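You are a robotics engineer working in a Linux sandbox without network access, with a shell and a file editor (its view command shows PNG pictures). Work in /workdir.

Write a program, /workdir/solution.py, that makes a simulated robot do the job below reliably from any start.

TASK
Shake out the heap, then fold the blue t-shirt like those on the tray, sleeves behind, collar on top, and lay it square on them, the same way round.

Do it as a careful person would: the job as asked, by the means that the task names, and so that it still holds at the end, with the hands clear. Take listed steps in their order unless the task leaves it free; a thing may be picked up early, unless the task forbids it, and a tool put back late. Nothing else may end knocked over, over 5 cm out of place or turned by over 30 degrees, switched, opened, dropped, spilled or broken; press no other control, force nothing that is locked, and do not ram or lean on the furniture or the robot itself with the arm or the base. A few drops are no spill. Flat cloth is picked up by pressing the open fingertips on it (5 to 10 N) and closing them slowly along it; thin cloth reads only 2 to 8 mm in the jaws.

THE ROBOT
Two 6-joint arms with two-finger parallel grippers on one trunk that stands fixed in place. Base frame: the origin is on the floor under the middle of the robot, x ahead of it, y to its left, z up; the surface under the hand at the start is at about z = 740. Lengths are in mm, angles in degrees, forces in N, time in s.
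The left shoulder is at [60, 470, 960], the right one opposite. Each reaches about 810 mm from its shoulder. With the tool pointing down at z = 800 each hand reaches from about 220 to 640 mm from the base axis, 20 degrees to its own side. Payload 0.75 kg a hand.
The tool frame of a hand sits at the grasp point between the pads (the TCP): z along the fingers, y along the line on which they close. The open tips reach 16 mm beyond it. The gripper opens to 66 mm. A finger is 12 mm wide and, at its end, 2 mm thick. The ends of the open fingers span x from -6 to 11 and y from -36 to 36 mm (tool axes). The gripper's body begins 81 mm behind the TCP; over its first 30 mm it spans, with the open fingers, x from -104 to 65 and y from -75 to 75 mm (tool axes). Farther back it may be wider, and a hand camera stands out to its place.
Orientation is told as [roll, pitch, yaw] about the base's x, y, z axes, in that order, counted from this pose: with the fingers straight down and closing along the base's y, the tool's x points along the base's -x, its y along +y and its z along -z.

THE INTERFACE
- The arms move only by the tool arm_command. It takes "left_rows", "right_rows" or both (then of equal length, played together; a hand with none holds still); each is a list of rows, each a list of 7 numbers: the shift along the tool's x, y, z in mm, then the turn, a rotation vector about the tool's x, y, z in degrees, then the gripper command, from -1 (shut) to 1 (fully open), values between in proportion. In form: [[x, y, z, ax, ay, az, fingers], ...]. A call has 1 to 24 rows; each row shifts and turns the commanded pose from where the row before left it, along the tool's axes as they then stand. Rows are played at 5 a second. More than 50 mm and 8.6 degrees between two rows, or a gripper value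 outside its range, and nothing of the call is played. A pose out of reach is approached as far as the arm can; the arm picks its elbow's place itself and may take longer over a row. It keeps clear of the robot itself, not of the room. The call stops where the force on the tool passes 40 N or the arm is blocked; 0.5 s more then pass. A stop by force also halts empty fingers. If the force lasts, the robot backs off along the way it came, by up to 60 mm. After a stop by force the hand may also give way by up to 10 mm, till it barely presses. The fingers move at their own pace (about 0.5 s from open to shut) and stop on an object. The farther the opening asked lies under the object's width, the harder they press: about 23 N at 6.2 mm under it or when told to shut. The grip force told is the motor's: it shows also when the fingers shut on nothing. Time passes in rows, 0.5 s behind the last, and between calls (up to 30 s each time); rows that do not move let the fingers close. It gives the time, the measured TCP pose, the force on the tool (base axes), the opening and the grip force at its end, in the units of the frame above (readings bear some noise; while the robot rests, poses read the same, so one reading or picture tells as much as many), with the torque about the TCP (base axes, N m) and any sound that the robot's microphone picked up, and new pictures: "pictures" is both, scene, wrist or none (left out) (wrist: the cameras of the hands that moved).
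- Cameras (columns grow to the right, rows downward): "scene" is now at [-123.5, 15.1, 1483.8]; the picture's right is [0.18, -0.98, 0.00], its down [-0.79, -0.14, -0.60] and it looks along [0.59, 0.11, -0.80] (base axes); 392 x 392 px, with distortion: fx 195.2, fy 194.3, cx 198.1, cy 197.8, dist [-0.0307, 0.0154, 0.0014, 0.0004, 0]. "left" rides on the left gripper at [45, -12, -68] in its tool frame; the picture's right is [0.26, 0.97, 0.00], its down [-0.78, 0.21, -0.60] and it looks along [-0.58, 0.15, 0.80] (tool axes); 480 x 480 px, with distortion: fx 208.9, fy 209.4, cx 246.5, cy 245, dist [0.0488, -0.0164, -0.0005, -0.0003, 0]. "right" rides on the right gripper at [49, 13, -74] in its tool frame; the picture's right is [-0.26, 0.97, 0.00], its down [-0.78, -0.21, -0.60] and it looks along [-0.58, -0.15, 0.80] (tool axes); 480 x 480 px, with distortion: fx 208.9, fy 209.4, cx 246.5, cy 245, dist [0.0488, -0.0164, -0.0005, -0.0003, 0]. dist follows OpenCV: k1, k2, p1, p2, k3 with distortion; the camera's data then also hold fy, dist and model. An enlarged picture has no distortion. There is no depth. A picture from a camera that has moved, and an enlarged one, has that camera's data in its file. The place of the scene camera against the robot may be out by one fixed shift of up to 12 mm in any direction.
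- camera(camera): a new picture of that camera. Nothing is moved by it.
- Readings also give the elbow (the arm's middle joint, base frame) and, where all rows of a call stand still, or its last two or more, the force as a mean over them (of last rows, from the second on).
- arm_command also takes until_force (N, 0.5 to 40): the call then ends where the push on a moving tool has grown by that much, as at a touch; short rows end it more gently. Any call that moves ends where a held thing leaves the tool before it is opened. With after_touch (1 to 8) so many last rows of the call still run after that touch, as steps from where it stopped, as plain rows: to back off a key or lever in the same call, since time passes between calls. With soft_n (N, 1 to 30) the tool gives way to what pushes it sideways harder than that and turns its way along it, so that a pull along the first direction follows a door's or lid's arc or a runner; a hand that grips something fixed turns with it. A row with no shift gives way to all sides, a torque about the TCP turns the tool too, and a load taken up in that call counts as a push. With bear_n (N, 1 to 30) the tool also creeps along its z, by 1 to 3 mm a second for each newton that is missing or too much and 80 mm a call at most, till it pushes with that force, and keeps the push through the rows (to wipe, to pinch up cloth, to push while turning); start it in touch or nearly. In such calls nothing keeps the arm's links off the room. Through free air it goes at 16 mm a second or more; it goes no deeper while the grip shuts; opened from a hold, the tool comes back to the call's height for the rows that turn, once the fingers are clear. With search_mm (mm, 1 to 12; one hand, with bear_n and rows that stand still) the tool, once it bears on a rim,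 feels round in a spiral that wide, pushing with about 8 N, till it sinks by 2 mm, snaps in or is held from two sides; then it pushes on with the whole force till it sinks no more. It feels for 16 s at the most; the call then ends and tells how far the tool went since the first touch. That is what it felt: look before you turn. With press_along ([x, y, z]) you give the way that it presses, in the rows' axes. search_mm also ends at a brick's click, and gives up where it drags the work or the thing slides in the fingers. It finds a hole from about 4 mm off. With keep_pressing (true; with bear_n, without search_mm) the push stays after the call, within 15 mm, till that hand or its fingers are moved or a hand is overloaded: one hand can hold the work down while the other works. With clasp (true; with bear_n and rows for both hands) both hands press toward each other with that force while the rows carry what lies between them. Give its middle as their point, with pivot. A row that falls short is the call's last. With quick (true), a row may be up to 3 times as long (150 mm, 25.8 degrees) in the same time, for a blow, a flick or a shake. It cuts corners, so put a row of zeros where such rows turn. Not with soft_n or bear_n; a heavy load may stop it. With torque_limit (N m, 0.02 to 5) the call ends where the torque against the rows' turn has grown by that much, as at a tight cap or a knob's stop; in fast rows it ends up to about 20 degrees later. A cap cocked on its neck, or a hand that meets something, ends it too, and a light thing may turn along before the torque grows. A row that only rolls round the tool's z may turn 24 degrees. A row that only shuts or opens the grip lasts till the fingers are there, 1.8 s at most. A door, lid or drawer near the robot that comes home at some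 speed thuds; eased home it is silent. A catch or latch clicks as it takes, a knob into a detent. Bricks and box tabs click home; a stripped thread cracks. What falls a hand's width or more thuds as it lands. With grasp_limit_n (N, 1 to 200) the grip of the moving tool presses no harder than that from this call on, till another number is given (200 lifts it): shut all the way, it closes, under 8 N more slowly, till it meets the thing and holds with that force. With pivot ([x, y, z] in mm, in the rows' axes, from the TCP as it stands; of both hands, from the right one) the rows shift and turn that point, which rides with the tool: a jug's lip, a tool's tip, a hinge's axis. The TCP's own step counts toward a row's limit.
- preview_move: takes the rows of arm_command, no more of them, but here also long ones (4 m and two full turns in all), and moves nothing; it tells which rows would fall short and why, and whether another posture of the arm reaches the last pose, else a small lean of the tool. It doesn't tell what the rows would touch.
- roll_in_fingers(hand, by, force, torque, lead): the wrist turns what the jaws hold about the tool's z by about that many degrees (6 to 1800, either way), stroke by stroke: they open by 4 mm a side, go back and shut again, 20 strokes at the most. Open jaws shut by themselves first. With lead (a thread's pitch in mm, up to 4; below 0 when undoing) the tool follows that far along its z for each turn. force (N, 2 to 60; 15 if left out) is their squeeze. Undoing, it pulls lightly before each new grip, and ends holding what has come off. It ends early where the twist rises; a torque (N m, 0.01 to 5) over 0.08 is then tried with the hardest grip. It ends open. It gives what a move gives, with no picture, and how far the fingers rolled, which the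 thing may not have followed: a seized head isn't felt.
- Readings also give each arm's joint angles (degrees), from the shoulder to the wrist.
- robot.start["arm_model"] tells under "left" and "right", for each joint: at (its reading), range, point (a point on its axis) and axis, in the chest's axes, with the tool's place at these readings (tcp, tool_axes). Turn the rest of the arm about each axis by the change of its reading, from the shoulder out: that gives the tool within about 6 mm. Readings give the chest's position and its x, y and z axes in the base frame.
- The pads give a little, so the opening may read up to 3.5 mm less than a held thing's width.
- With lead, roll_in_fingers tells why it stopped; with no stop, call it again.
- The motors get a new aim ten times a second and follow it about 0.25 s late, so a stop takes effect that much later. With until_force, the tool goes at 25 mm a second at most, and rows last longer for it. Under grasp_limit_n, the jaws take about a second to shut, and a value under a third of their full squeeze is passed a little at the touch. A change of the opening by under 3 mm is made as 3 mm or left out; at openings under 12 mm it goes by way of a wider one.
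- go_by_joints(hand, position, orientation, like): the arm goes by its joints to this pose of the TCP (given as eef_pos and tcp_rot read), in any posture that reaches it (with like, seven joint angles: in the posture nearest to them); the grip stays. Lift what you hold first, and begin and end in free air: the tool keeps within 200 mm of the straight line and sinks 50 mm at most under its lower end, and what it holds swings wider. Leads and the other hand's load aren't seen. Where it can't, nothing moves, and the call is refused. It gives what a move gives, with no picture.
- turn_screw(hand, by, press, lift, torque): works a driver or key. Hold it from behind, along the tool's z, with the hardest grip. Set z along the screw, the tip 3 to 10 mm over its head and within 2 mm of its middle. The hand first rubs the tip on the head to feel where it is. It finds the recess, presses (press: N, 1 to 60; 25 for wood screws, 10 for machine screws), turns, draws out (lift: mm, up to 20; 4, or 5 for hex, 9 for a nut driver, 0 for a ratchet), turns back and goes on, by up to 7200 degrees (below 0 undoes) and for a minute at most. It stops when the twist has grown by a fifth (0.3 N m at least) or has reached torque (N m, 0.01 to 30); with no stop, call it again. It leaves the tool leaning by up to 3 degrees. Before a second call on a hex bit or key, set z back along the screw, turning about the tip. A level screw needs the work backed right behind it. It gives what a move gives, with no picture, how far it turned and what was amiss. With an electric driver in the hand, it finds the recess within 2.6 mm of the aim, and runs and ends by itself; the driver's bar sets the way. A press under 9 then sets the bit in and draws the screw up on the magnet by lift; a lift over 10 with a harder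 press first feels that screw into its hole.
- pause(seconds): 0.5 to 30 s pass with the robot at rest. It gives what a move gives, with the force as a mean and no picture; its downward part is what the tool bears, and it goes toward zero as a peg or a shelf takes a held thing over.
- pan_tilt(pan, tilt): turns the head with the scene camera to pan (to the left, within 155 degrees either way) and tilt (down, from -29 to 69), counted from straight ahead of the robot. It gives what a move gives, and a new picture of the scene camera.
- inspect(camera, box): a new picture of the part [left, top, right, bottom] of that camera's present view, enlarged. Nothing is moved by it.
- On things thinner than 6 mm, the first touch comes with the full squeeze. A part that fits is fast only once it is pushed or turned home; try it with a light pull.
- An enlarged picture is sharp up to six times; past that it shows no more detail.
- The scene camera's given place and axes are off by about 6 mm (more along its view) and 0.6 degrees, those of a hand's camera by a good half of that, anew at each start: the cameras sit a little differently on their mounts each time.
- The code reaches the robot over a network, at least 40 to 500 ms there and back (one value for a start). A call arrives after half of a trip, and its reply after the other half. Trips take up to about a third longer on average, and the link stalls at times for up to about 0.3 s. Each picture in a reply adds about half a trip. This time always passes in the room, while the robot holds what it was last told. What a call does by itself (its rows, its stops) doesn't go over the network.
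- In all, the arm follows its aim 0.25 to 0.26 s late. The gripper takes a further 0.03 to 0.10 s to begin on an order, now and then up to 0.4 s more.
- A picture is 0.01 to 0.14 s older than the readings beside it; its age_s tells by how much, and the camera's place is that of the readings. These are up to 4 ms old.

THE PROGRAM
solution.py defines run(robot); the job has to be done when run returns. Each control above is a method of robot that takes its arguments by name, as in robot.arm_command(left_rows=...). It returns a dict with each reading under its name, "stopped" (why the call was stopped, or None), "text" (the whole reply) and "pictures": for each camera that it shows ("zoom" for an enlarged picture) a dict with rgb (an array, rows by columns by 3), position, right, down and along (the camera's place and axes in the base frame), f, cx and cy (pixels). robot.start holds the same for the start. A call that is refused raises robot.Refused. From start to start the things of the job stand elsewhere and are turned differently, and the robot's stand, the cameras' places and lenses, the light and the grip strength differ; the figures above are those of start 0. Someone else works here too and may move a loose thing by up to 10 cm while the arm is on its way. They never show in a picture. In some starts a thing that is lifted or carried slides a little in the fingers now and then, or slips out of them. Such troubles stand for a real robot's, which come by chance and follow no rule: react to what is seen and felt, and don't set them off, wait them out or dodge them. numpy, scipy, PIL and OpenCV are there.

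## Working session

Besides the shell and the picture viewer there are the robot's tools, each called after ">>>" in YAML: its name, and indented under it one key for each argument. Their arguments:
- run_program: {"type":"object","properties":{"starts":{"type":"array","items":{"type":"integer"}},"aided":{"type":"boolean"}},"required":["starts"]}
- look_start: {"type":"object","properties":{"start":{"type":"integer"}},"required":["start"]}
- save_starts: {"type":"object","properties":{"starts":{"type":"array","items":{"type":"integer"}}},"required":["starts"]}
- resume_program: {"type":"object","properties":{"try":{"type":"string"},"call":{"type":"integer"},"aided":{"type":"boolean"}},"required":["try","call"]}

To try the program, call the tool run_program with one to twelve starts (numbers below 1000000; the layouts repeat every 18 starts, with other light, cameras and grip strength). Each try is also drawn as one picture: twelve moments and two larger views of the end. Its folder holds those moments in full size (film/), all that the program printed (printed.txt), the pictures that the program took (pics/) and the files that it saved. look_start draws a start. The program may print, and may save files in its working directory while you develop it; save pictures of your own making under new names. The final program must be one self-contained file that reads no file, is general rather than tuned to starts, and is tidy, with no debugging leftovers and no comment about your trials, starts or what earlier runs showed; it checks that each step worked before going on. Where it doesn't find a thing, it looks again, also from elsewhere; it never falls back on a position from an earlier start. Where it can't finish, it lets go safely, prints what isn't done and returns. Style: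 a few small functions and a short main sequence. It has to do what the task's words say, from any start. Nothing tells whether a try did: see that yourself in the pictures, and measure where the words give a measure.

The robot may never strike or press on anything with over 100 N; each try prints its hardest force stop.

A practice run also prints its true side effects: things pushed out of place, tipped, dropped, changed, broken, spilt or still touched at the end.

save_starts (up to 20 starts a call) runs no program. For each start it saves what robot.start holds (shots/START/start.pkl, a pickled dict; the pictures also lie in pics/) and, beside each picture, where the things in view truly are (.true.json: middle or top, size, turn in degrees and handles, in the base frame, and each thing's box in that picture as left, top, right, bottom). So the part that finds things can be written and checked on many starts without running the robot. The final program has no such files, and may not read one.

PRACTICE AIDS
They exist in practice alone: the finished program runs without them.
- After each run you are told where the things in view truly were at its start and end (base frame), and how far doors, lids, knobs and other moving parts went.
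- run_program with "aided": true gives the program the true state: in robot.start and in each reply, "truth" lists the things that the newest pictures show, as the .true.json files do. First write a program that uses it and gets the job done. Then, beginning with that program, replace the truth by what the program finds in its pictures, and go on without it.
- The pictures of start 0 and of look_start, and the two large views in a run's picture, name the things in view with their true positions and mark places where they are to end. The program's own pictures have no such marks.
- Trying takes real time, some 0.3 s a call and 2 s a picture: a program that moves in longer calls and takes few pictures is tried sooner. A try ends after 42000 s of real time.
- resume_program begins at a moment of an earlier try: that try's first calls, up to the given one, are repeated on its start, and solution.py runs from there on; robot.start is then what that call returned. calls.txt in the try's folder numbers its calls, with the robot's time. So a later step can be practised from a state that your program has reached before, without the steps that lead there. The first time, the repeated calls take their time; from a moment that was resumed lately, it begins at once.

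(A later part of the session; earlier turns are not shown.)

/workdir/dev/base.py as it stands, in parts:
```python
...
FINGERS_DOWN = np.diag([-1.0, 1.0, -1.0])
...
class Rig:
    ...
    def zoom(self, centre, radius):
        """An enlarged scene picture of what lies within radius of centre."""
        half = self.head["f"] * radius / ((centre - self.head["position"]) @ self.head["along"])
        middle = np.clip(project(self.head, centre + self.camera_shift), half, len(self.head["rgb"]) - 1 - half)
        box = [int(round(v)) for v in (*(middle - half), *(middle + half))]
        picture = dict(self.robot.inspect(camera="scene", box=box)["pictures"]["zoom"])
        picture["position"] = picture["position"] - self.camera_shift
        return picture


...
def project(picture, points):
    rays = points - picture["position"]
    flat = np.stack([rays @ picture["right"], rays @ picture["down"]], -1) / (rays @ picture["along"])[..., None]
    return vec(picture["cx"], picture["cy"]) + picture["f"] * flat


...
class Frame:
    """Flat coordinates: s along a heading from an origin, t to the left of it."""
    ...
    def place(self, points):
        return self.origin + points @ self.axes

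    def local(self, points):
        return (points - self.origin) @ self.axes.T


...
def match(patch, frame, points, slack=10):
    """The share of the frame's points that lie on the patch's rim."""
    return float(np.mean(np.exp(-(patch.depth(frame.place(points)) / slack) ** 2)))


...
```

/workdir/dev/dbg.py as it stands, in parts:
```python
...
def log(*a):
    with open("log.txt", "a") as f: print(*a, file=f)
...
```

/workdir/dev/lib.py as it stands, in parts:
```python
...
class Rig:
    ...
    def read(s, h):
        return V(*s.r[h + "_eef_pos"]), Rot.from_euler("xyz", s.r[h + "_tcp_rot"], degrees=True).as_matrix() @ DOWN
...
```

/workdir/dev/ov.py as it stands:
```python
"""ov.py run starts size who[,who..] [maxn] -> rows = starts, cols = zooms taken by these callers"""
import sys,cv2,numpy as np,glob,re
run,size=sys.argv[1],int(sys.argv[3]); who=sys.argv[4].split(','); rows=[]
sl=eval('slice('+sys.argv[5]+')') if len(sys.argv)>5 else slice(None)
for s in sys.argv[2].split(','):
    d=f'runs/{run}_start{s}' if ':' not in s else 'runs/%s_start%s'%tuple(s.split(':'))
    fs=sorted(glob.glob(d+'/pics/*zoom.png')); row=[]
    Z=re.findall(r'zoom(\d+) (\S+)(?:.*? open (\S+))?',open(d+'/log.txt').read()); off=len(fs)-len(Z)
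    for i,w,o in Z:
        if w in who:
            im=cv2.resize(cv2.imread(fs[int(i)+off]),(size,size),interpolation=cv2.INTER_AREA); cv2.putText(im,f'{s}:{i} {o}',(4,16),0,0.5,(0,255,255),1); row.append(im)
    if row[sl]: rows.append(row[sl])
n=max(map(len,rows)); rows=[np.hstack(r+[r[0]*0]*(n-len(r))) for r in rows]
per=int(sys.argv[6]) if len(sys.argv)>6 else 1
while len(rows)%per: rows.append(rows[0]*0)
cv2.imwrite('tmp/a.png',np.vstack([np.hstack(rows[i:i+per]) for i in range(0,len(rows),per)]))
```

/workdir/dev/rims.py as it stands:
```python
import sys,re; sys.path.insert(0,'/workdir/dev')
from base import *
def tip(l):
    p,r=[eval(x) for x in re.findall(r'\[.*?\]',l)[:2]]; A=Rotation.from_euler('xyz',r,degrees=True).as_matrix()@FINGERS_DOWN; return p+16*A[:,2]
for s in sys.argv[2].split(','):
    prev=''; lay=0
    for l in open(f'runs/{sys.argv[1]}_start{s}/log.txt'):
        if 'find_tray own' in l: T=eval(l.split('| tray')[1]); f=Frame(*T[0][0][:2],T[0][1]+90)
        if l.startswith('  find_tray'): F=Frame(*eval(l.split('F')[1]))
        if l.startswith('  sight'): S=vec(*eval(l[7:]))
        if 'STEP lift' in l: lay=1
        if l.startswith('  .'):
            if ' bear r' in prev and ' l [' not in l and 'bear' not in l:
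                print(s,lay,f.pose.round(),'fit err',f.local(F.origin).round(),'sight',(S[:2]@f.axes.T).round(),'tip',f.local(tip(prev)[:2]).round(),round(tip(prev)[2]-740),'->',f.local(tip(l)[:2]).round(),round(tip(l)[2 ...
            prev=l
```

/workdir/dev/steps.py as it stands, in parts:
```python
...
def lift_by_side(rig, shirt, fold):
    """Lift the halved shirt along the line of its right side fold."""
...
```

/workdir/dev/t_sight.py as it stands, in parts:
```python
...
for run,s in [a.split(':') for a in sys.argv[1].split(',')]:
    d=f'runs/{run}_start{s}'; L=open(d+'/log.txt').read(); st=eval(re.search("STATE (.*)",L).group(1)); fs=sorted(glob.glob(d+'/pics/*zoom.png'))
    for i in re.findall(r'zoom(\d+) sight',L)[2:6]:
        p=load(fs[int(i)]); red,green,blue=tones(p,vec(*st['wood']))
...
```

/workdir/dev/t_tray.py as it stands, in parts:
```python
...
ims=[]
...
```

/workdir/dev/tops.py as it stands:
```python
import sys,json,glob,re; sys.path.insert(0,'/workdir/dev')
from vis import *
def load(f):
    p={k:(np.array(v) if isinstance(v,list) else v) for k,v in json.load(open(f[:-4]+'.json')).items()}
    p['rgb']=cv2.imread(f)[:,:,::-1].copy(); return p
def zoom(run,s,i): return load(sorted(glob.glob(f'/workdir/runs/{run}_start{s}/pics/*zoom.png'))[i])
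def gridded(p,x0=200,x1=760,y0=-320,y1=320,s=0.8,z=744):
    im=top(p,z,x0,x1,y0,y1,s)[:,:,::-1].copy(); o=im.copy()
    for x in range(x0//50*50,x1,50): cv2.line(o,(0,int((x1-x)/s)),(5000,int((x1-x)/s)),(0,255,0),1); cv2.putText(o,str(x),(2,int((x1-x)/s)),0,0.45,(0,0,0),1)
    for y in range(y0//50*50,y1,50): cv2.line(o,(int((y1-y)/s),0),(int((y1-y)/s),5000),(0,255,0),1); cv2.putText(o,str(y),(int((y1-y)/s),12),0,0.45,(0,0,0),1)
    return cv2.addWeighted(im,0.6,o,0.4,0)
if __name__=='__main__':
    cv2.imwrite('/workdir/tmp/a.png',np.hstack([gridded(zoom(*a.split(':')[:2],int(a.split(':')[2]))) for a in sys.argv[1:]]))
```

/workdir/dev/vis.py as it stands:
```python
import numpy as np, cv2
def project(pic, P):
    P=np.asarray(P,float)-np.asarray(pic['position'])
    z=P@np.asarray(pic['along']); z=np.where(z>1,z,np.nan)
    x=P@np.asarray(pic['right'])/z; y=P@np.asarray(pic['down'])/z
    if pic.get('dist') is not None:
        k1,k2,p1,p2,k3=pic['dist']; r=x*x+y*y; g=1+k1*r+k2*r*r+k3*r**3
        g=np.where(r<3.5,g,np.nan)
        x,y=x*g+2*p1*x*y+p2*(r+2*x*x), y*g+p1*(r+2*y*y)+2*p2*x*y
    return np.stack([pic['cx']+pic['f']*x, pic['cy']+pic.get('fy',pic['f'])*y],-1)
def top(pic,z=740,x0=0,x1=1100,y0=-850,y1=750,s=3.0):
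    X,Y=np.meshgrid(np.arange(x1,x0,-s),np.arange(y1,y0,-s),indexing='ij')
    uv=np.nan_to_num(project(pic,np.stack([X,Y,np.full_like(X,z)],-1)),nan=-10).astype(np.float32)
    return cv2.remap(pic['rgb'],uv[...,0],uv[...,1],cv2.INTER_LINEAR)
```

View /workdir/tmp/a.png

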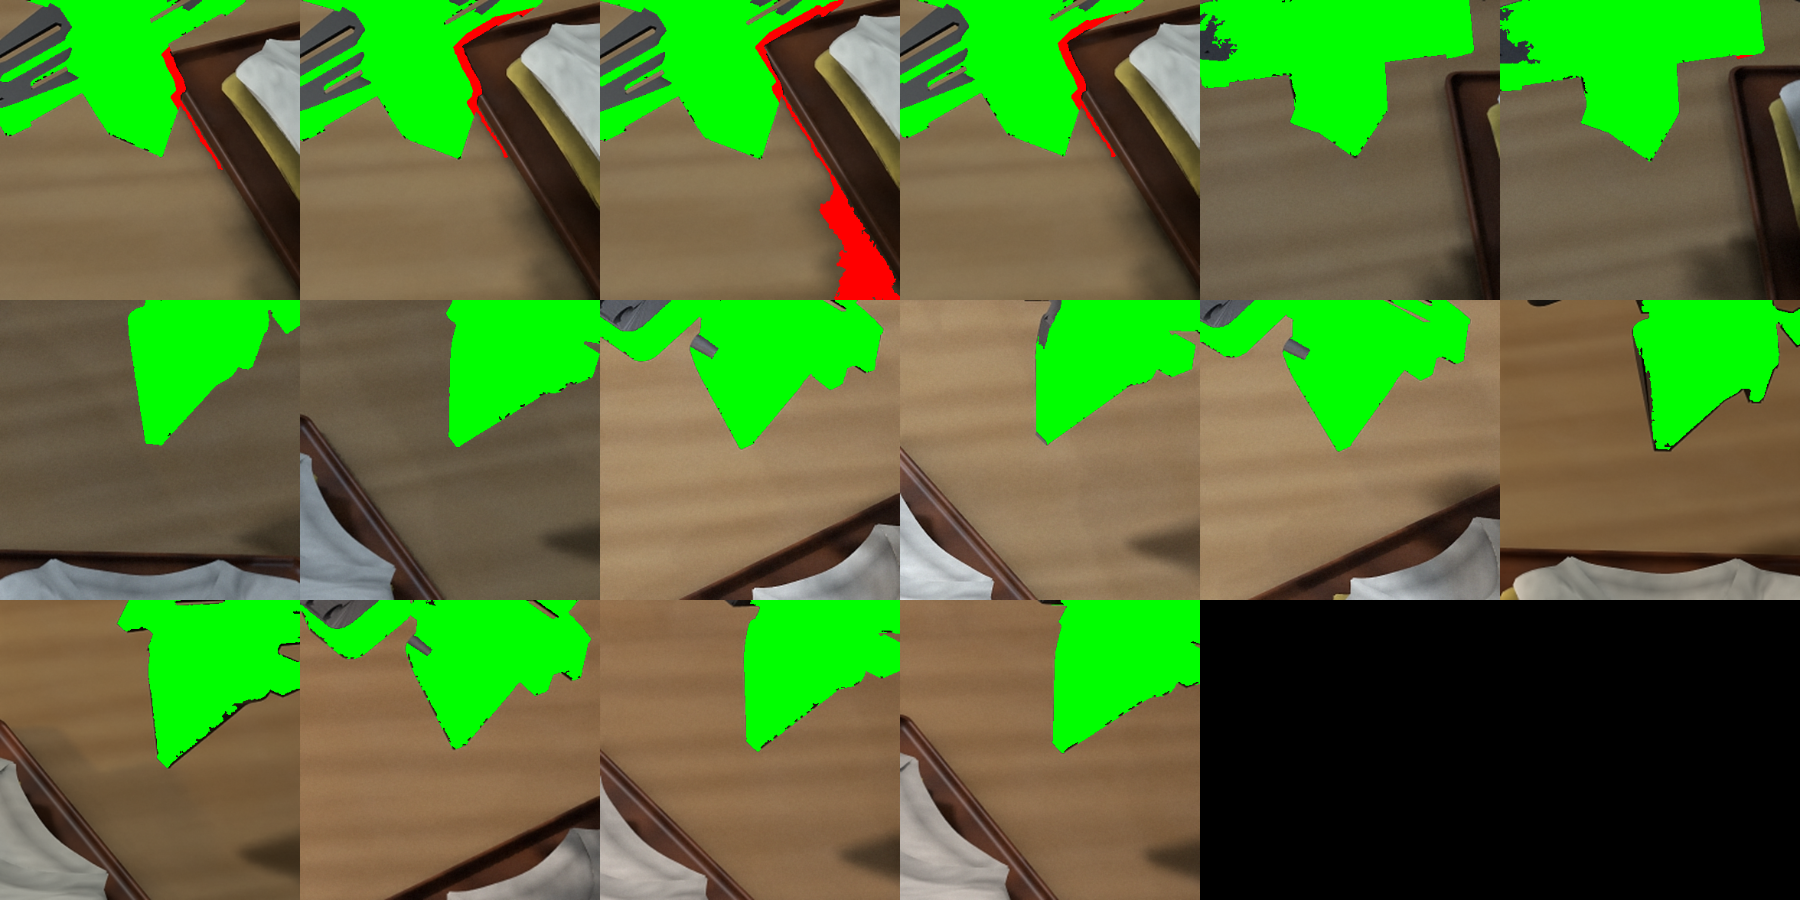

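```bash
cd /workdir && cat > dev/st.sh <<'EOF'
#!/bin/bash
for d in $(ls -d runs/$1_start* | sort -V); do echo -n "${d##*start}: "; grep -E "^(STEP|SETBACK|GIVEUP|  misfit)" $d/log.txt | sed 's/a move was cut short//; s/; the commanded pose is now the measured one//; s/lay_by_//; s/stopped in //' | awk '{ if ($1=="STEP") printf "%s@%s ", $2,$4; else printf "[%s] ", $0}'; echo; done
EOF
chmod +x dev/st.sh; python3 dev/fin.py 017 3,5,6,7,8,9,10,13,14,17
```

```text
3 corners [[-157, 82, -6], [-134, -73, -4], [72, 104, 6], [87, -81, 15]] own [[-53, -14, 3], [-91, 51, 19], [-2, 50, 14], [-13, -14, 9]] neck [90, 7, 1] top 42.0 open 0.32
5 corners [[-117, -95, 9], [-100, 119, -6], [74, 102, 14], [90, -91, 18]] own [[67, 50, 1], [66, -27, 7], [5, 50, 11], [-11, 22, 9]] neck [95, -7, 1] top 39.0 open 0.31
6 corners [[-121, -100, 12], [-118, 89, 19], [67, 111, 26], [82, -94, 16]] own [[59, 34, 1], [48, -47, 7], [-4, 27, 18], [18, -2, 0]] neck [85, -2, 1] top 40.0 open 0.3
7 corners [[-125, 72, 15], [-122, -91, 16], [86, -89, 17], [87, 93, 4]] own [[51, 9, 15], [49, -35, 8], [11, 40, 14], [0, -9, 1]] neck [94, 0, 1] top 36.0 open 0.29
8 corners [[-115, -96, 10], [-112, 83, 18], [84, 103, 15], [99, -89, 9]] own [[58, 14, 1], [73, -30, 10], [9, 34, 16], [-2, 3, 9]] neck [100, -1, 1] top 45.0 open 0.31
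9 corners [[-175, 45, -5], [-101, -116, -23], [93, 100, 18], [97, -84, 6]] own [[-105, -5, 0], [-120, 37, -14], [5, 55, 24], [22, 0, 9]] neck [99, -4, 1] top 44.0 open 0.32
10 corners [[-130, 70, 27], [-128, -83, 6], [77, 76, 17], [85, -98, 12]] own [[44, -8, 1], [41, -42, 10], [20, 34, 22], [-16, -9, 6]] neck [91, 1, 1] top 44.0 open 0.28
13 corners [[-126, -88, 17], [-120, 109, 8], [88, 97, 10], [94, -94, 17]] own [[46, 39, 7], [57, -42, 7], [6, 51, 11], [-8, 7, 3]] neck [102, -10, 1] top 29.0 open 0.33
14 corners [[-152, 94, 4], [-123, -90, 11], [82, 102, 10], [88, -88, 13]] own [[-31, 2, 6], [-31, 70, 11], [5, 51, 10], [-10, -5, 6]] neck [95, -3, 2] top 43.0 open 0.32
17 corners [[-124, 108, 17], [-121, -87, 14], [81, 98, 11], [93, -88, 15]] own [[49, 37, 1], [47, -54, 7], [8, 45, 15], [-20, 8, 9]] neck [100, -2, 1] top 32.0 open 0.31
```

View /workdir/tmp/a.png

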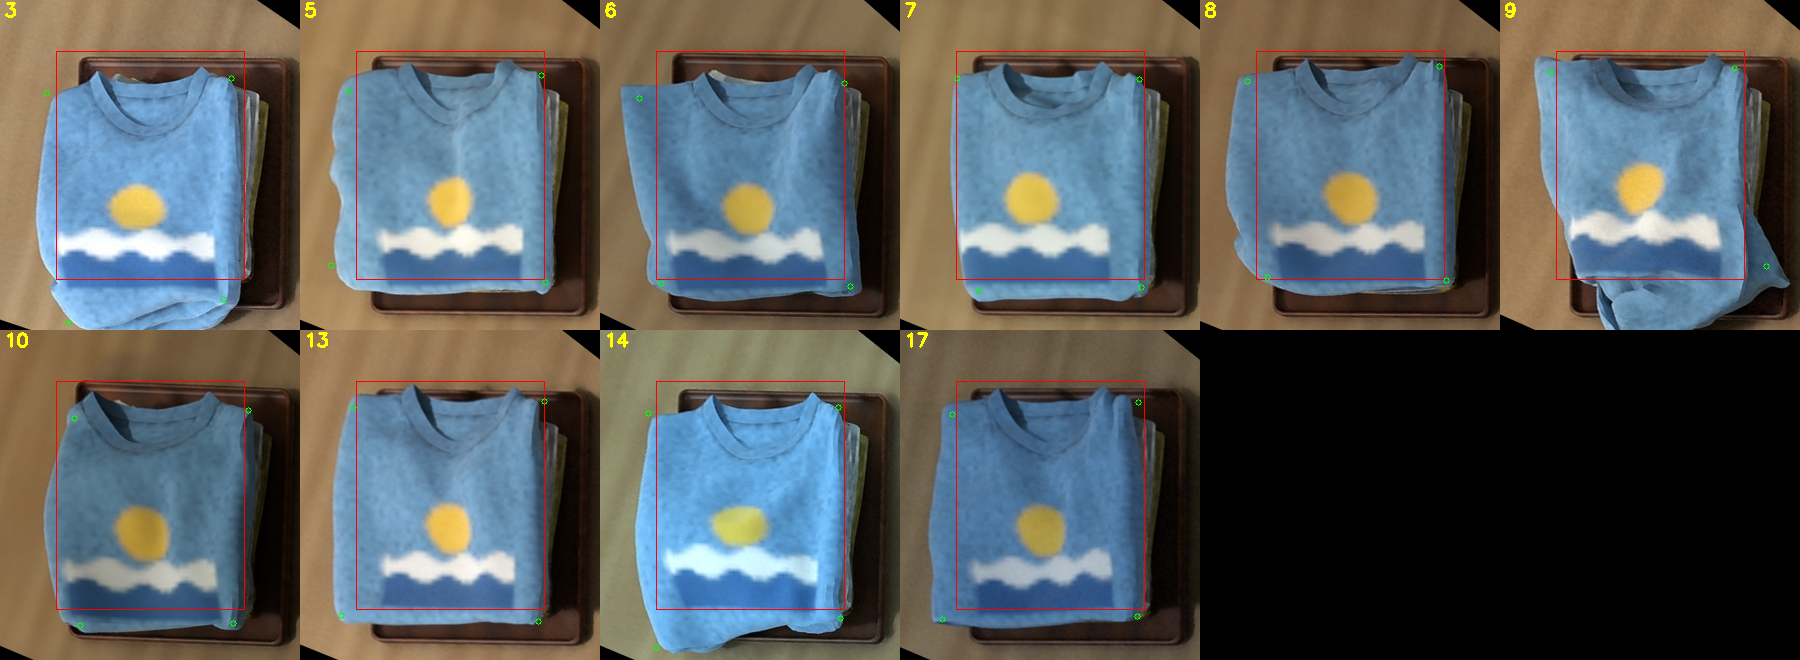

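```bash
cd /workdir && cat > dev/half.py <<'EOF'
"""half.py run starts: the halved shirt before lift_by_side, in the fold's frame"""
import sys; sys.path.insert(0,'/workdir/dev')
from base import *
from tops import load
import re,glob
run=sys.argv[1]; ims=[]
for s in sys.argv[2].split(','):
    d=f'runs/{run}_start{s}'; L=open(d+'/log.txt').read(); st=eval(re.search("STATE (.*)",L).group(1)); fs=sorted(glob.glob(d+'/pics/*zoom.png'))
    off=len(fs)-len(re.findall(r'zoom\d+ ',L))
    for m in re.finditer('STEP lift_by_side.*F(.*)',L):
        l=[x for x in L[:m.start()].split('\n') if re.search(r'zoom\d+ look',x)][-1]; f=Frame(*eval(m.group(1)))
        p=load(fs[int(re.search(r'zoom(\d+)',l).group(1))+off]); p['position']=p['position']-st['shift']
        O=np.array(eval(l.split('own')[1].split('neck')[0])); N=np.array(eval(l.split('neck')[1].split('open')[0]))
        after=[x for x in L[m.end():].split('\n') if x.startswith('  .')]
        P=[eval(x) for x in re.findall(r'[lr] (\[.*?\] \[.*?\])',after[3].replace('] [','], ['))] if 0 else [np.array(eval(a))+16*(Rotation.from_euler('xyz',eval(b),degrees=True).as_matrix()@FINGERS_DOWN)[:,2] for a,b in re.findall(r' [lr] (\[.*?\]) (\[.*?\])',after[3])]
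        print(s,re.findall(r'  fold (.*)',L[:m.start()])[-1],'own',f.local(O[:,:2]).round().astype(int).tolist(),'neck',f.local(N[:2]).round(),'tips',f.local(np.array(P)[:,:2]).round().astype(int).tolist(),[re.findall(r'o=(\S+)',x) for x in (after[3],after[4])])
        S,Tt=np.meshgrid(np.arange(290,-50,-1.25),np.arange(280,-280,-1.25),indexing='ij'); px=project(p,np.dstack([f.place(np.dstack([S,Tt])),S*0+748])).astype(np.float32)
        im=cv2.remap(p['rgb'][:,:,::-1].copy(),px[...,0],px[...,1],cv2.INTER_LINEAR)
        for Q,c in ((O,(0,255,0)),(np.array(P),(0,0,255))):
            for a,b in f.local(Q[:,:2]): cv2.circle(im,(int((280-b)/1.25),int((290-a)/1.25)),3,c,1)
        cv2.putText(im,s,(4,16),0,0.6,(0,255,255),2); ims.append(im)
n=min(4,len(ims))
while len(ims)%n: ims.append(ims[0]*0)
cv2.imwrite('tmp/a.png',np.vstack([np.hstack(ims[i:i+n]) for i in range(0,len(ims),n)]))
EOF
python3 dev/half.py 017 3,9,14,2,5,6,7,8,10,13,17
```

```text
3 F[437, 218, -69] 0.93 235 [-161.  153.] [87.  3.] 77792.0 own [[190, 146], [181, -171], [115, -203], [130, 164]] neck [222.  -9.] tips [[22, -98], [187, -98]] [['5.2', '4.2'], ['5.2', '4.2']]
9 F[428, 228, -72] 0.94 239 [-166.  167.] [89. -3.] 81844.0 own [[194, 156], [182, -146], [104, -153], [130, 201]] neck [228. -15.] tips [[28, -97], [189, -96]] [['2.2', '4.8'], ['2.2', '4.3']]
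14 F[434, 221, -70] 0.94 228 [-157.  157.] [84.  3.] 75936.0 own [[189, 154], [171, -144], [93, -214], [103, 196]] neck [215. -17.] tips [[17, -97], [174, -103]] [['6.1', '2.7'], ['6.1', '2.7']]
2 F[428, 224, -71] 0.96 234 [-163.  167.] [88. -3.] 77644.0 own [[179, 170], [160, -121], [100, -174], [131, 209]] neck [222. -18.] tips [[23, -94], [187, -98]] [['13.2', '14.2'], ['30.2']]
5 F[432, 227, -70] 0.96 232 [-167.  167.] [85. -1.] 79056.0 own [[194, 147], [188, -149], [99, -168], [113, 193]] neck [218. -15.] tips [[20, -95], [182, -101]] [['5.0', '4.2'], ['4.9', '3.8']]
6 F[431, 225, -72] 0.98 231 [-169.  169.] [86. -0.] 78780.0 own [[144, 148], [176, -157], [96, -164], [126, 206]] neck [223. -13.] tips [[31, -99], [174, -102]] [['5.6', '6.4'], ['5.2', '6.2']]
7 F[431, 225, -73] 0.94 240 [-163.  163.] [92. -0.] 81220.0 own [[196, 150], [175, -141], [101, -168], [125, 211]] neck [229. -13.] tips [[30, -98], [183, -105]] [['3.0', '4.4'], ['2.9', '4.2']]
8 F[436, 228, -73] 0.94 229 [-167.  167.] [82.  3.] 78004.0 own [[175, 156], [191, -142], [111, -154], [108, 161]] neck [215.  -3.] tips [[24, -95], [173, -99]] [['5.9', '5.1'], ['5.1', '4.8']]
10 F[438, 232, -74] 0.93 236 [-163.  163.] [87.  0.] 79952.0 own [[197, 142], [163, -139], [94, -182], [119, 168]] neck [220.  -4.] tips [[25, -99], [178, -99]] [['6.9', '7.1'], ['6.7', '6.3']]
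13 F[433, 230, -72] 0.9 237 [-164.  164.] [92. -3.] 81112.0 own [[180, 159], [174, -141], [122, -225], [127, 209]] neck [224. -19.] tips [[17, -98], [186, -102]] [['5.9', '5.9'], ['5.9', '5.5']]
17 F[430, 233, -72] 0.95 235 [-166.  166.] [89. -2.] 80968.0 own [[197, 145], [177, -148], [103, -173], [130, 216]] neck [227. -12.] tips [[23, -95], [183, -102]] [['4.2', '4.4'], ['4.0', '4.2']]
```

View /workdir/tmp/a.png

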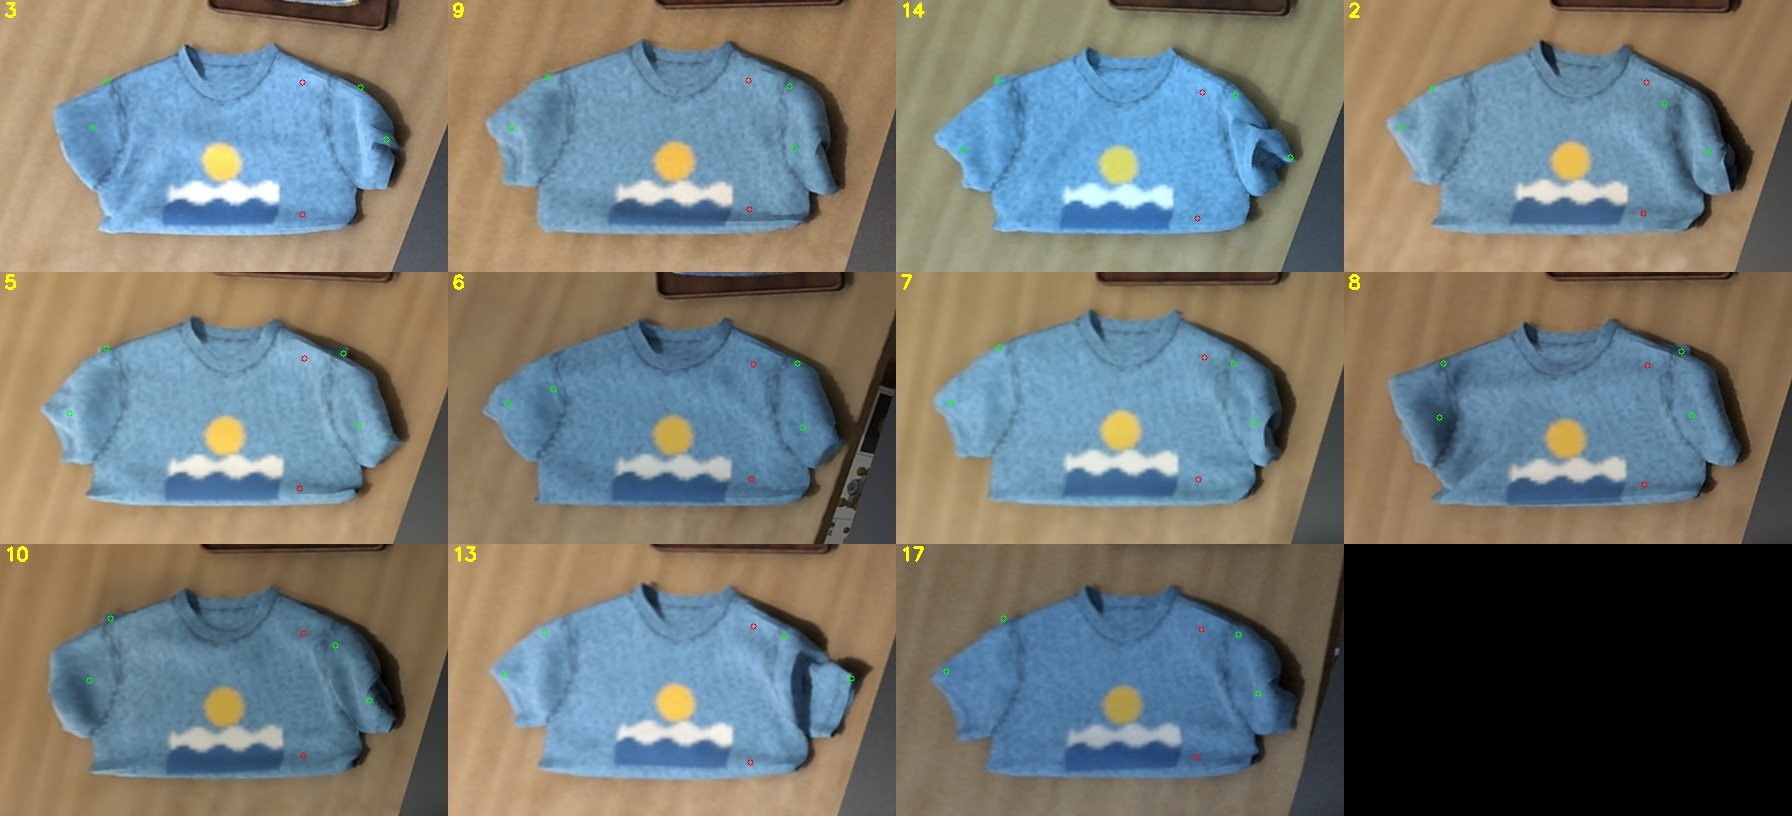

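```bash
cd /workdir && cat > dev/lg.sh <<'EOF'
#!/bin/bash
# lg.sh run start from to : short log
python3 - "$@" <<'PY'
import sys,re
run,s,a,b=sys.argv[1:5]; n=0
for l in open(f'/workdir/runs/{run}_start{s}/log.txt'):
    m=re.match(r'\s*[.#](\d+) ',l)
    if m: n=int(m.group(1))
    if int(a)<=n<=int(b):
        l=re.sub(r'own .*\| tray','T',l); l=re.sub(r' t=\S+','',l); l=re.sub(r'(?<!o=)(?<!o=\d)(?<!o=\d\d)(-?\d+)\.\d\b(?=[,\]\)])',r'\1',l).replace(', ',',')
        print(l.rstrip()[:220])
PY
EOF
chmod +x dev/lg.sh; dev/lg.sh 017 2 68 72; echo; dev/lg.sh 017 8 82 103; echo; dev/lg.sh 017 14 112 131
```

```text
  .68  l [341,180,879] [-0,-8,-66] F[-4,4,0] J[5,50,-25] o=40.0 r [394,0,870] [-1,28,-64] F[-6,-8,-0] J[30,67,100] o=40.0
  .69  l [344,175,762] [-0,-9,-66] F[-0,-0,2] J[8,30,-29] o=40.0 r [397,3,755] [-0,29,-65] F[-2,-3,4] J[34,55,92] o=40.0
  .70 bear l [344,174,759] [-0,-9,-66] F[-2,3,12] J[8,29,-29] o=40.0 r [398,5,755] [-0,29,-65] F[-6,-7,7] J[34,55,92] o=39.8
#71 !! stopped in row 2 (left hand): the held thing left the tool; the commanded pose is now the measured one []
  .71 bear l [345,173,759] [-0,-9,-66] F[-0,1,3] J[8,29,-29] o=13.2 r [399,8,755] [0,29,-65] F[2,2,1] J[35,54,92] o=14.2
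SETBACK a move was cut short (stopped in row 2 (left hand): the held thing left the tool; the commanded pose is now the measured one)
STEP put_down after 71 .
  .72  r [399,8,755] [0,29,-65] F[1,1,0] J[35,54,92] o=30.2

  .82  r [515,-360,886] [22,1,17] F[-7,-0,-1] J[22,75,-20] o=0.0
  .83  r [521,-360,820] [22,0,18] F[0,0,1] J[24,66,-25] o=0.0
#84 zoom18 sight T [([471,-194,746],-162),([466,-191,776],-162)]
  sight [10,-15,0]
#85 zoom19 find_tray T [([471,-194,746],-162),([466,-191,776],-162)]
  find_tray F[472,-199,-72]
  .86  r [503,-319,764] [22,-0,18] F[-0,-2,10] J[27,56,-25] o=26.0
  .87 bear r [504,-319,764] [22,-0,17] F[0,-2,7] J[27,56,-25] o=26.2
  .88  r [503,-318,760] [22,-0,17] F[1,-0,2] J[27,55,-25] o=0.0
  .89  r [503,-317,760] [22,-0,18] F[1,-0,2] J[27,55,-25] o=16.1
  .90  r [501,-333,870] [22,1,19] F[-0,0,-4] J[23,72,-20] o=16.1
  .91  r [320,-471,1061] [0,0,1] F[4,0,2] J[0,90,-2] o=66.0
#92 zoom20 find_tray T [([467,-181,746],-163),([462,-178,776],-162)]
  find_tray F[468,-186,-73]
  .93  r [509,-346,886] [21,1,16] F[-8,-0,-0] J[22,74,-18] o=0.0
  .94  r [515,-348,820] [21,0,17] F[1,0,2] J[24,65,-23] o=0.0
#95 zoom21 sight T [([467,-181,746],-163),([462,-178,776],-162)]
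  sight [9,-14,0]
#96 zoom22 find_tray T [([467,-181,746],-163),([462,-178,776],-162)]
  find_tray F[468,-185,-73]
  .97  r [498,-306,766] [22,0,17] F[-1,-2,8] J[27,55,-23] o=26.0
  .98 bear r [498,-306,766] [22,0,17] F[-0,-0,6] J[27,55,-23] o=26.0
  .99  r [497,-303,763] [21,0,17] F[1,0,2] J[27,55,-23] o=0.0
  .100  r [496,-300,763] [22,0,17] F[1,0,3] J[28,54,-23] o=15.8
  .101  r [494,-322,871] [22,2,17] F[-0,0,-4] J[23,70,-17] o=16.1
  .102  r [318,-473,1059] [0,0,1] F[4,1,3] J[0,90,-2] o=66.0
#103 zoom23 find_tray T [([467,-183,746],-163),([425,-192,780],-146)]
GIVEUP the tray is not in view
real 2093.206483602524

  .112  r [321,-479,1057] [0,0,0] F[3,0,3] J[0,89,-3] o=65.7
#113 zoom28 find_tray T [([466,-190,746],-162),([460,-189,776],-161)]
  find_tray F[477,-192,-72]
  .114  r [521,-359,886] [21,1,17] F[-7,-0,-1] J[21,76,-19] o=0.0
  .115  r [529,-359,818] [21,0,18] F[-0,1,1] J[23,67,-24] o=0.0
#116 zoom29 sight T [([466,-190,746],-162),([460,-189,776],-161)]
  sight [-0,-5,0]
#117 zoom30 find_tray T [([466,-190,746],-162),([460,-189,776],-161)]
  find_tray F[477,-193,-72]
  .118  r [521,-326,761] [21,0,17] F[0,-2,6] J[26,59,-24] o=25.8
  .119 bear r [521,-326,761] [21,0,17] F[2,-2,9] J[26,58,-24] o=25.8
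  .120  r [521,-323,760] [21,0,17] F[1,-1,8] J[26,58,-24] o=5.7
  .121  r [508,-341,763] [21,0,103] F[9,4,8] J[0,82,-88] o=9.9
#122 zoom31 find_tray T [([371,-333,746],-98),([368,-337,776],-97)]
  find_tray F[422,-148,-17]
  .123  r [455,-347,763] [21,0,119] F[8,3,7] J[-4,72,-98] o=8.0
#124 zoom32 find_tray T [([327,-397,746],-73),([326,-402,776],-71)]
  find_tray F[343,-199,89]
  .125  r [484,-408,763] [21,-0,107] F[-8,2,9] J[-3,76,-97] o=5.3
#126 zoom33 find_tray T [([357,-461,746],-71),([356,-466,776],-70)]
  find_tray F[354,-266,92]
  .127  r [484,-411,760] [22,-0,106] F[-8,2,6] J[-3,76,-97] o=16.0
  .128  r [502,-415,869] [24,-0,105] F[0,0,-3] J[-3,95,-97] o=16.3
  .129  r [320,-480,1060] [0,0,0] F[4,0,2] J[0,90,-4] o=66.1
#130 zoom34 find_tray T [([357,-461,746],-71),([356,-466,776],-70)]
  find_tray F[356,-266,91]
#131 !! None ['right hand out of reach,approached as far as the arm can: row 6 (row 6: joint 6 at its end (1 is at the shoulder); short by 33.0 mm and 14.0 degrees)']
  .131  r [339,-225,947] [16,-10,-120] F[-3,-4,-0] J[-18,77,175] o=0.0
GIVEUP a move was cut short (out of reach)
real 2139.9697308540344
```

```bash
cd /workdir && python3 dev/ov.py 017 0,6,8,9,14 240 find_tray -8,None
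```

```text
(no output)
```

View /workdir/tmp/a.png

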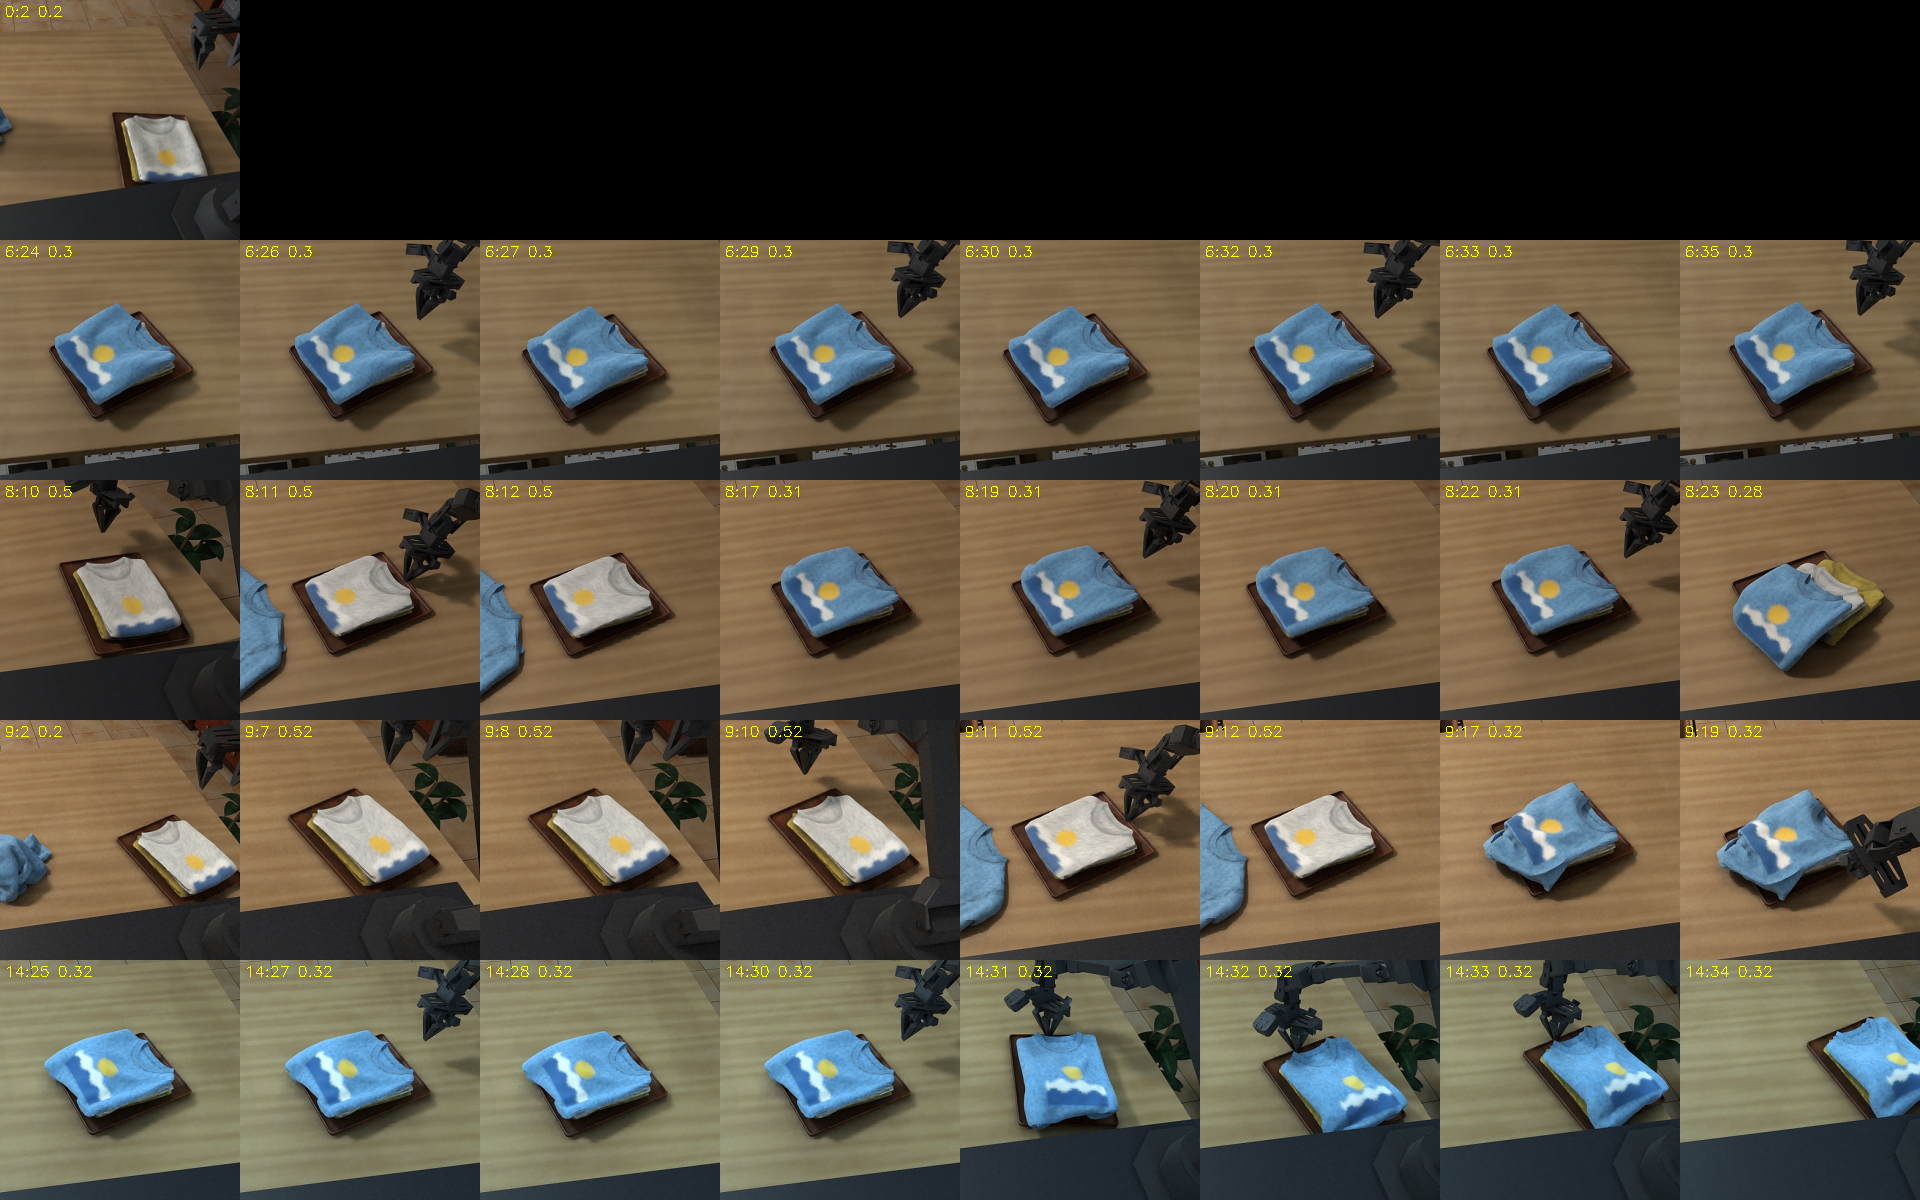

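```bash
cd /workdir && python3 dev/rims.py 017 2,3,5,6,7,8,10,13,14,17 | sed 's/\. */ /g; s/  */ /g'; dev/lg.sh 017 8 60 66 | grep -v "^  \."; ls runs/017_start8/film; tail -4 runs/017_start8/calls.txt | cut -c1-200
```

```text
2 0 [ 354 -538 7 ] fit err [ 12 -13 ] sight [ 11 -10 ] tip [133 2 ] 6 -> [132 2 ] 4 6 5
2 1 [ 469 -194 -72 ] fit err [6 1 ] sight [ 8 -0 ] tip [129 3 ] 5 -> [129 3 ] 4 6 8
3 0 [ 443 -434 23 ] fit err [10 0 ] sight [5 2 ] tip [138 2 ] 4 -> [138 2 ] 4 5 9
3 1 [ 473 -194 -76 ] fit err [-2 8 ] sight [2 3 ] tip [133 5 ] 3 -> [132 5 ] 2 6 3
3 1 [ 420 -423 16 ] fit err [ 8 -1 ] sight [5 2 ] tip [139 6 ] 6 -> [139 6 ] 5 5 9
5 0 [ 399 -450 11 ] fit err [ 12 -12 ] sight [ 10 -10 ] tip [136 -2 ] 8 -> [136 -2 ] 8 5 9
5 1 [ 472 -198 -73 ] fit err [9 7 ] sight [16 5 ] tip [131 -1 ] 5 -> [130 -1 ] 3 6 6
5 1 [ 387 -433 4 ] fit err [10 -9 ] sight [ 11 -10 ] tip [133 -0 ] 8 -> [133 -0 ] 6 6 4
6 0 [ 504 -405 11 ] fit err [ 2 -9 ] sight [-4 -5 ] tip [ 1 120 ] 5 -> [ 2 118 ] 4 6 2
6 0 [ 427 -393 12 ] fit err [ 0 -8 ] sight [ 6 -7 ] tip [129 -1 ] 2 -> [128 -1 ] 1 6 8
6 1 [ 467 -184 -69 ] fit err [3 1 ] sight [ 6 -1 ] tip [125 2 ] 9 -> [123 1 ] 5 0 0
6 1 [ 459 -165 -69 ] fit err [2 0 ] sight [ 6 -1 ] tip [127 3 ] 9 -> [126 3 ] 6 0 0
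6 1 [ 452 -148 -68 ] fit err [3 1 ] sight [ 5 -1 ] tip [126 2 ] 12 -> [126 1 ] 9 0 0
6 1 [ 449 -143 -68 ] fit err [2 1 ] sight [ 5 -1 ] tip [129 3 ] 9 -> [128 3 ] 7 4 0
7 0 [ 390 -464 7 ] fit err [ 7 -14 ] sight [10 -9 ] tip [129 1 ] 4 -> [129 1 ] 2 6 5
7 1 [ 466 -190 -73 ] fit err [8 2 ] sight [ 8 -0 ] tip [130 0 ] 4 -> [130 1 ] 1 6 8
8 0 [ 365 -416 2 ] fit err [ 3 -10 ] sight [ 7 -10 ] tip [129 -0 ] 6 -> [129 -0 ] 5 6 6
8 1 [ 471 -194 -72 ] fit err [ 5 -1 ] sight [18 5 ] tip [123 -7 ] 9 -> [123 -8 ] 6 0 0
8 1 [ 467 -181 -73 ] fit err [ 4 -0 ] sight [16 4 ] tip [123 -6 ] 11 -> [121 -6 ] 9 0 0
10 0 [ 469 -444 -10 ] fit err [ -0 -10 ] sight [ 6 -10 ] tip [128 -1 ] 7 -> [128 -1 ] 4 5 2
10 1 [ 472 -189 -72 ] fit err [ 7 -8 ] sight [ 2 -13 ] tip [141 0 ] 9 -> [138 1 ] 9 6 1
13 0 [ 407 -444 -18 ] fit err [ 9 -4 ] sight [ 6 -5 ] tip [140 -4 ] 8 -> [139 -3 ] 7 5 9
13 1 [ 473 -190 -73 ] fit err [9 2 ] sight [9 0 ] tip [137 2 ] 5 -> [135 3 ] 5 5 9
13 1 [ 416 -463 -18 ] fit err [ 7 -2 ] sight [ 5 -5 ] tip [139 1 ] 8 -> [138 1 ] 7 5 9
14 0 [ 358 -384 16 ] fit err [10 0 ] sight [ 5 -2 ] tip [140 -5 ] 7 -> [139 -5 ] 7 6 1
14 0 [ 482 -188 -79 ] fit err [3 9 ] sight [ 5 -1 ] tip [141 7 ] 6 -> [139 7 ] 5 6 1
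14 1 [ 469 -199 -72 ] fit err [ 3 10 ] sight [ 5 -3 ] tip [143 12 ] 8 -> [136 11 ] 3 0 0
14 1 [ 466 -190 -72 ] fit err [ 6 10 ] sight [ 5 -2 ] tip [141 11 ] 6 -> [138 11 ] 6 5 7
17 0 [ 550 -413 -8 ] fit err [10 -4 ] sight [-6 -0 ] tip [ 4 115 ] 7 -> [ 6 113 ] 7 5 9
17 0 [ 429 -383 -10 ] fit err [ 8 -5 ] sight [11 -4 ] tip [134 -5 ] 5 -> [134 -5 ] 4 6 3
17 1 [ 478 -200 -72 ] fit err [6 1 ] sight [10 4 ] tip [128 -2 ] 3 -> [128 -2 ] 1 6 9
17 1 [ 460 -408 5 ] fit err [ 6 -7 ] sight [ 9 -5 ] tip [131 5 ] 4 -> [130 6 ] 5 4 8
17 1 [ 449 -385 -3 ] fit err [ 5 -6 ] sight [-7 -2 ] tip [ 7 113 ] 7 -> [ 7 112 ] 5 6 3
#60 zoom11 find_tray T [([471,-194,746],-162),([465,-191,776],-161)]
  find_tray F[477,-201,-72]
#64 zoom12 find_tray T [([471,-194,746],-162),([465,-191,776],-161)]
  find_tray F[477,-200,-72]
#65 zoom13 find_pile T [([471,-194,746],-162),([465,-191,776],-161)]
  find_pile F[468,-192,-73]
#66 zoom14 look T [([471,-194,746],-162),([465,-191,776],-161)]
  fold F[436,228,-73] 0.94 229 [-167.  167.] [82.  3.] 78004.0
STEP lift_by_side after 66 . patch 78004.0 sun [463. 151.] F[436,228,-73]
  choose_stances {'left': [-75,10],'right': [-74,-30]}
00_0s.png
01_7s.png
02_27s.png
03_40s.png
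04_63s.png
05_76s.png
06_97s.png
07_110s.png
08_132s.png
09_152s.png
10_181s.png
11_195s.png
100 191.2 s arm_command
101 192.9 s arm_command
102 194.6 s arm_command
103 195.0 s inspect
```

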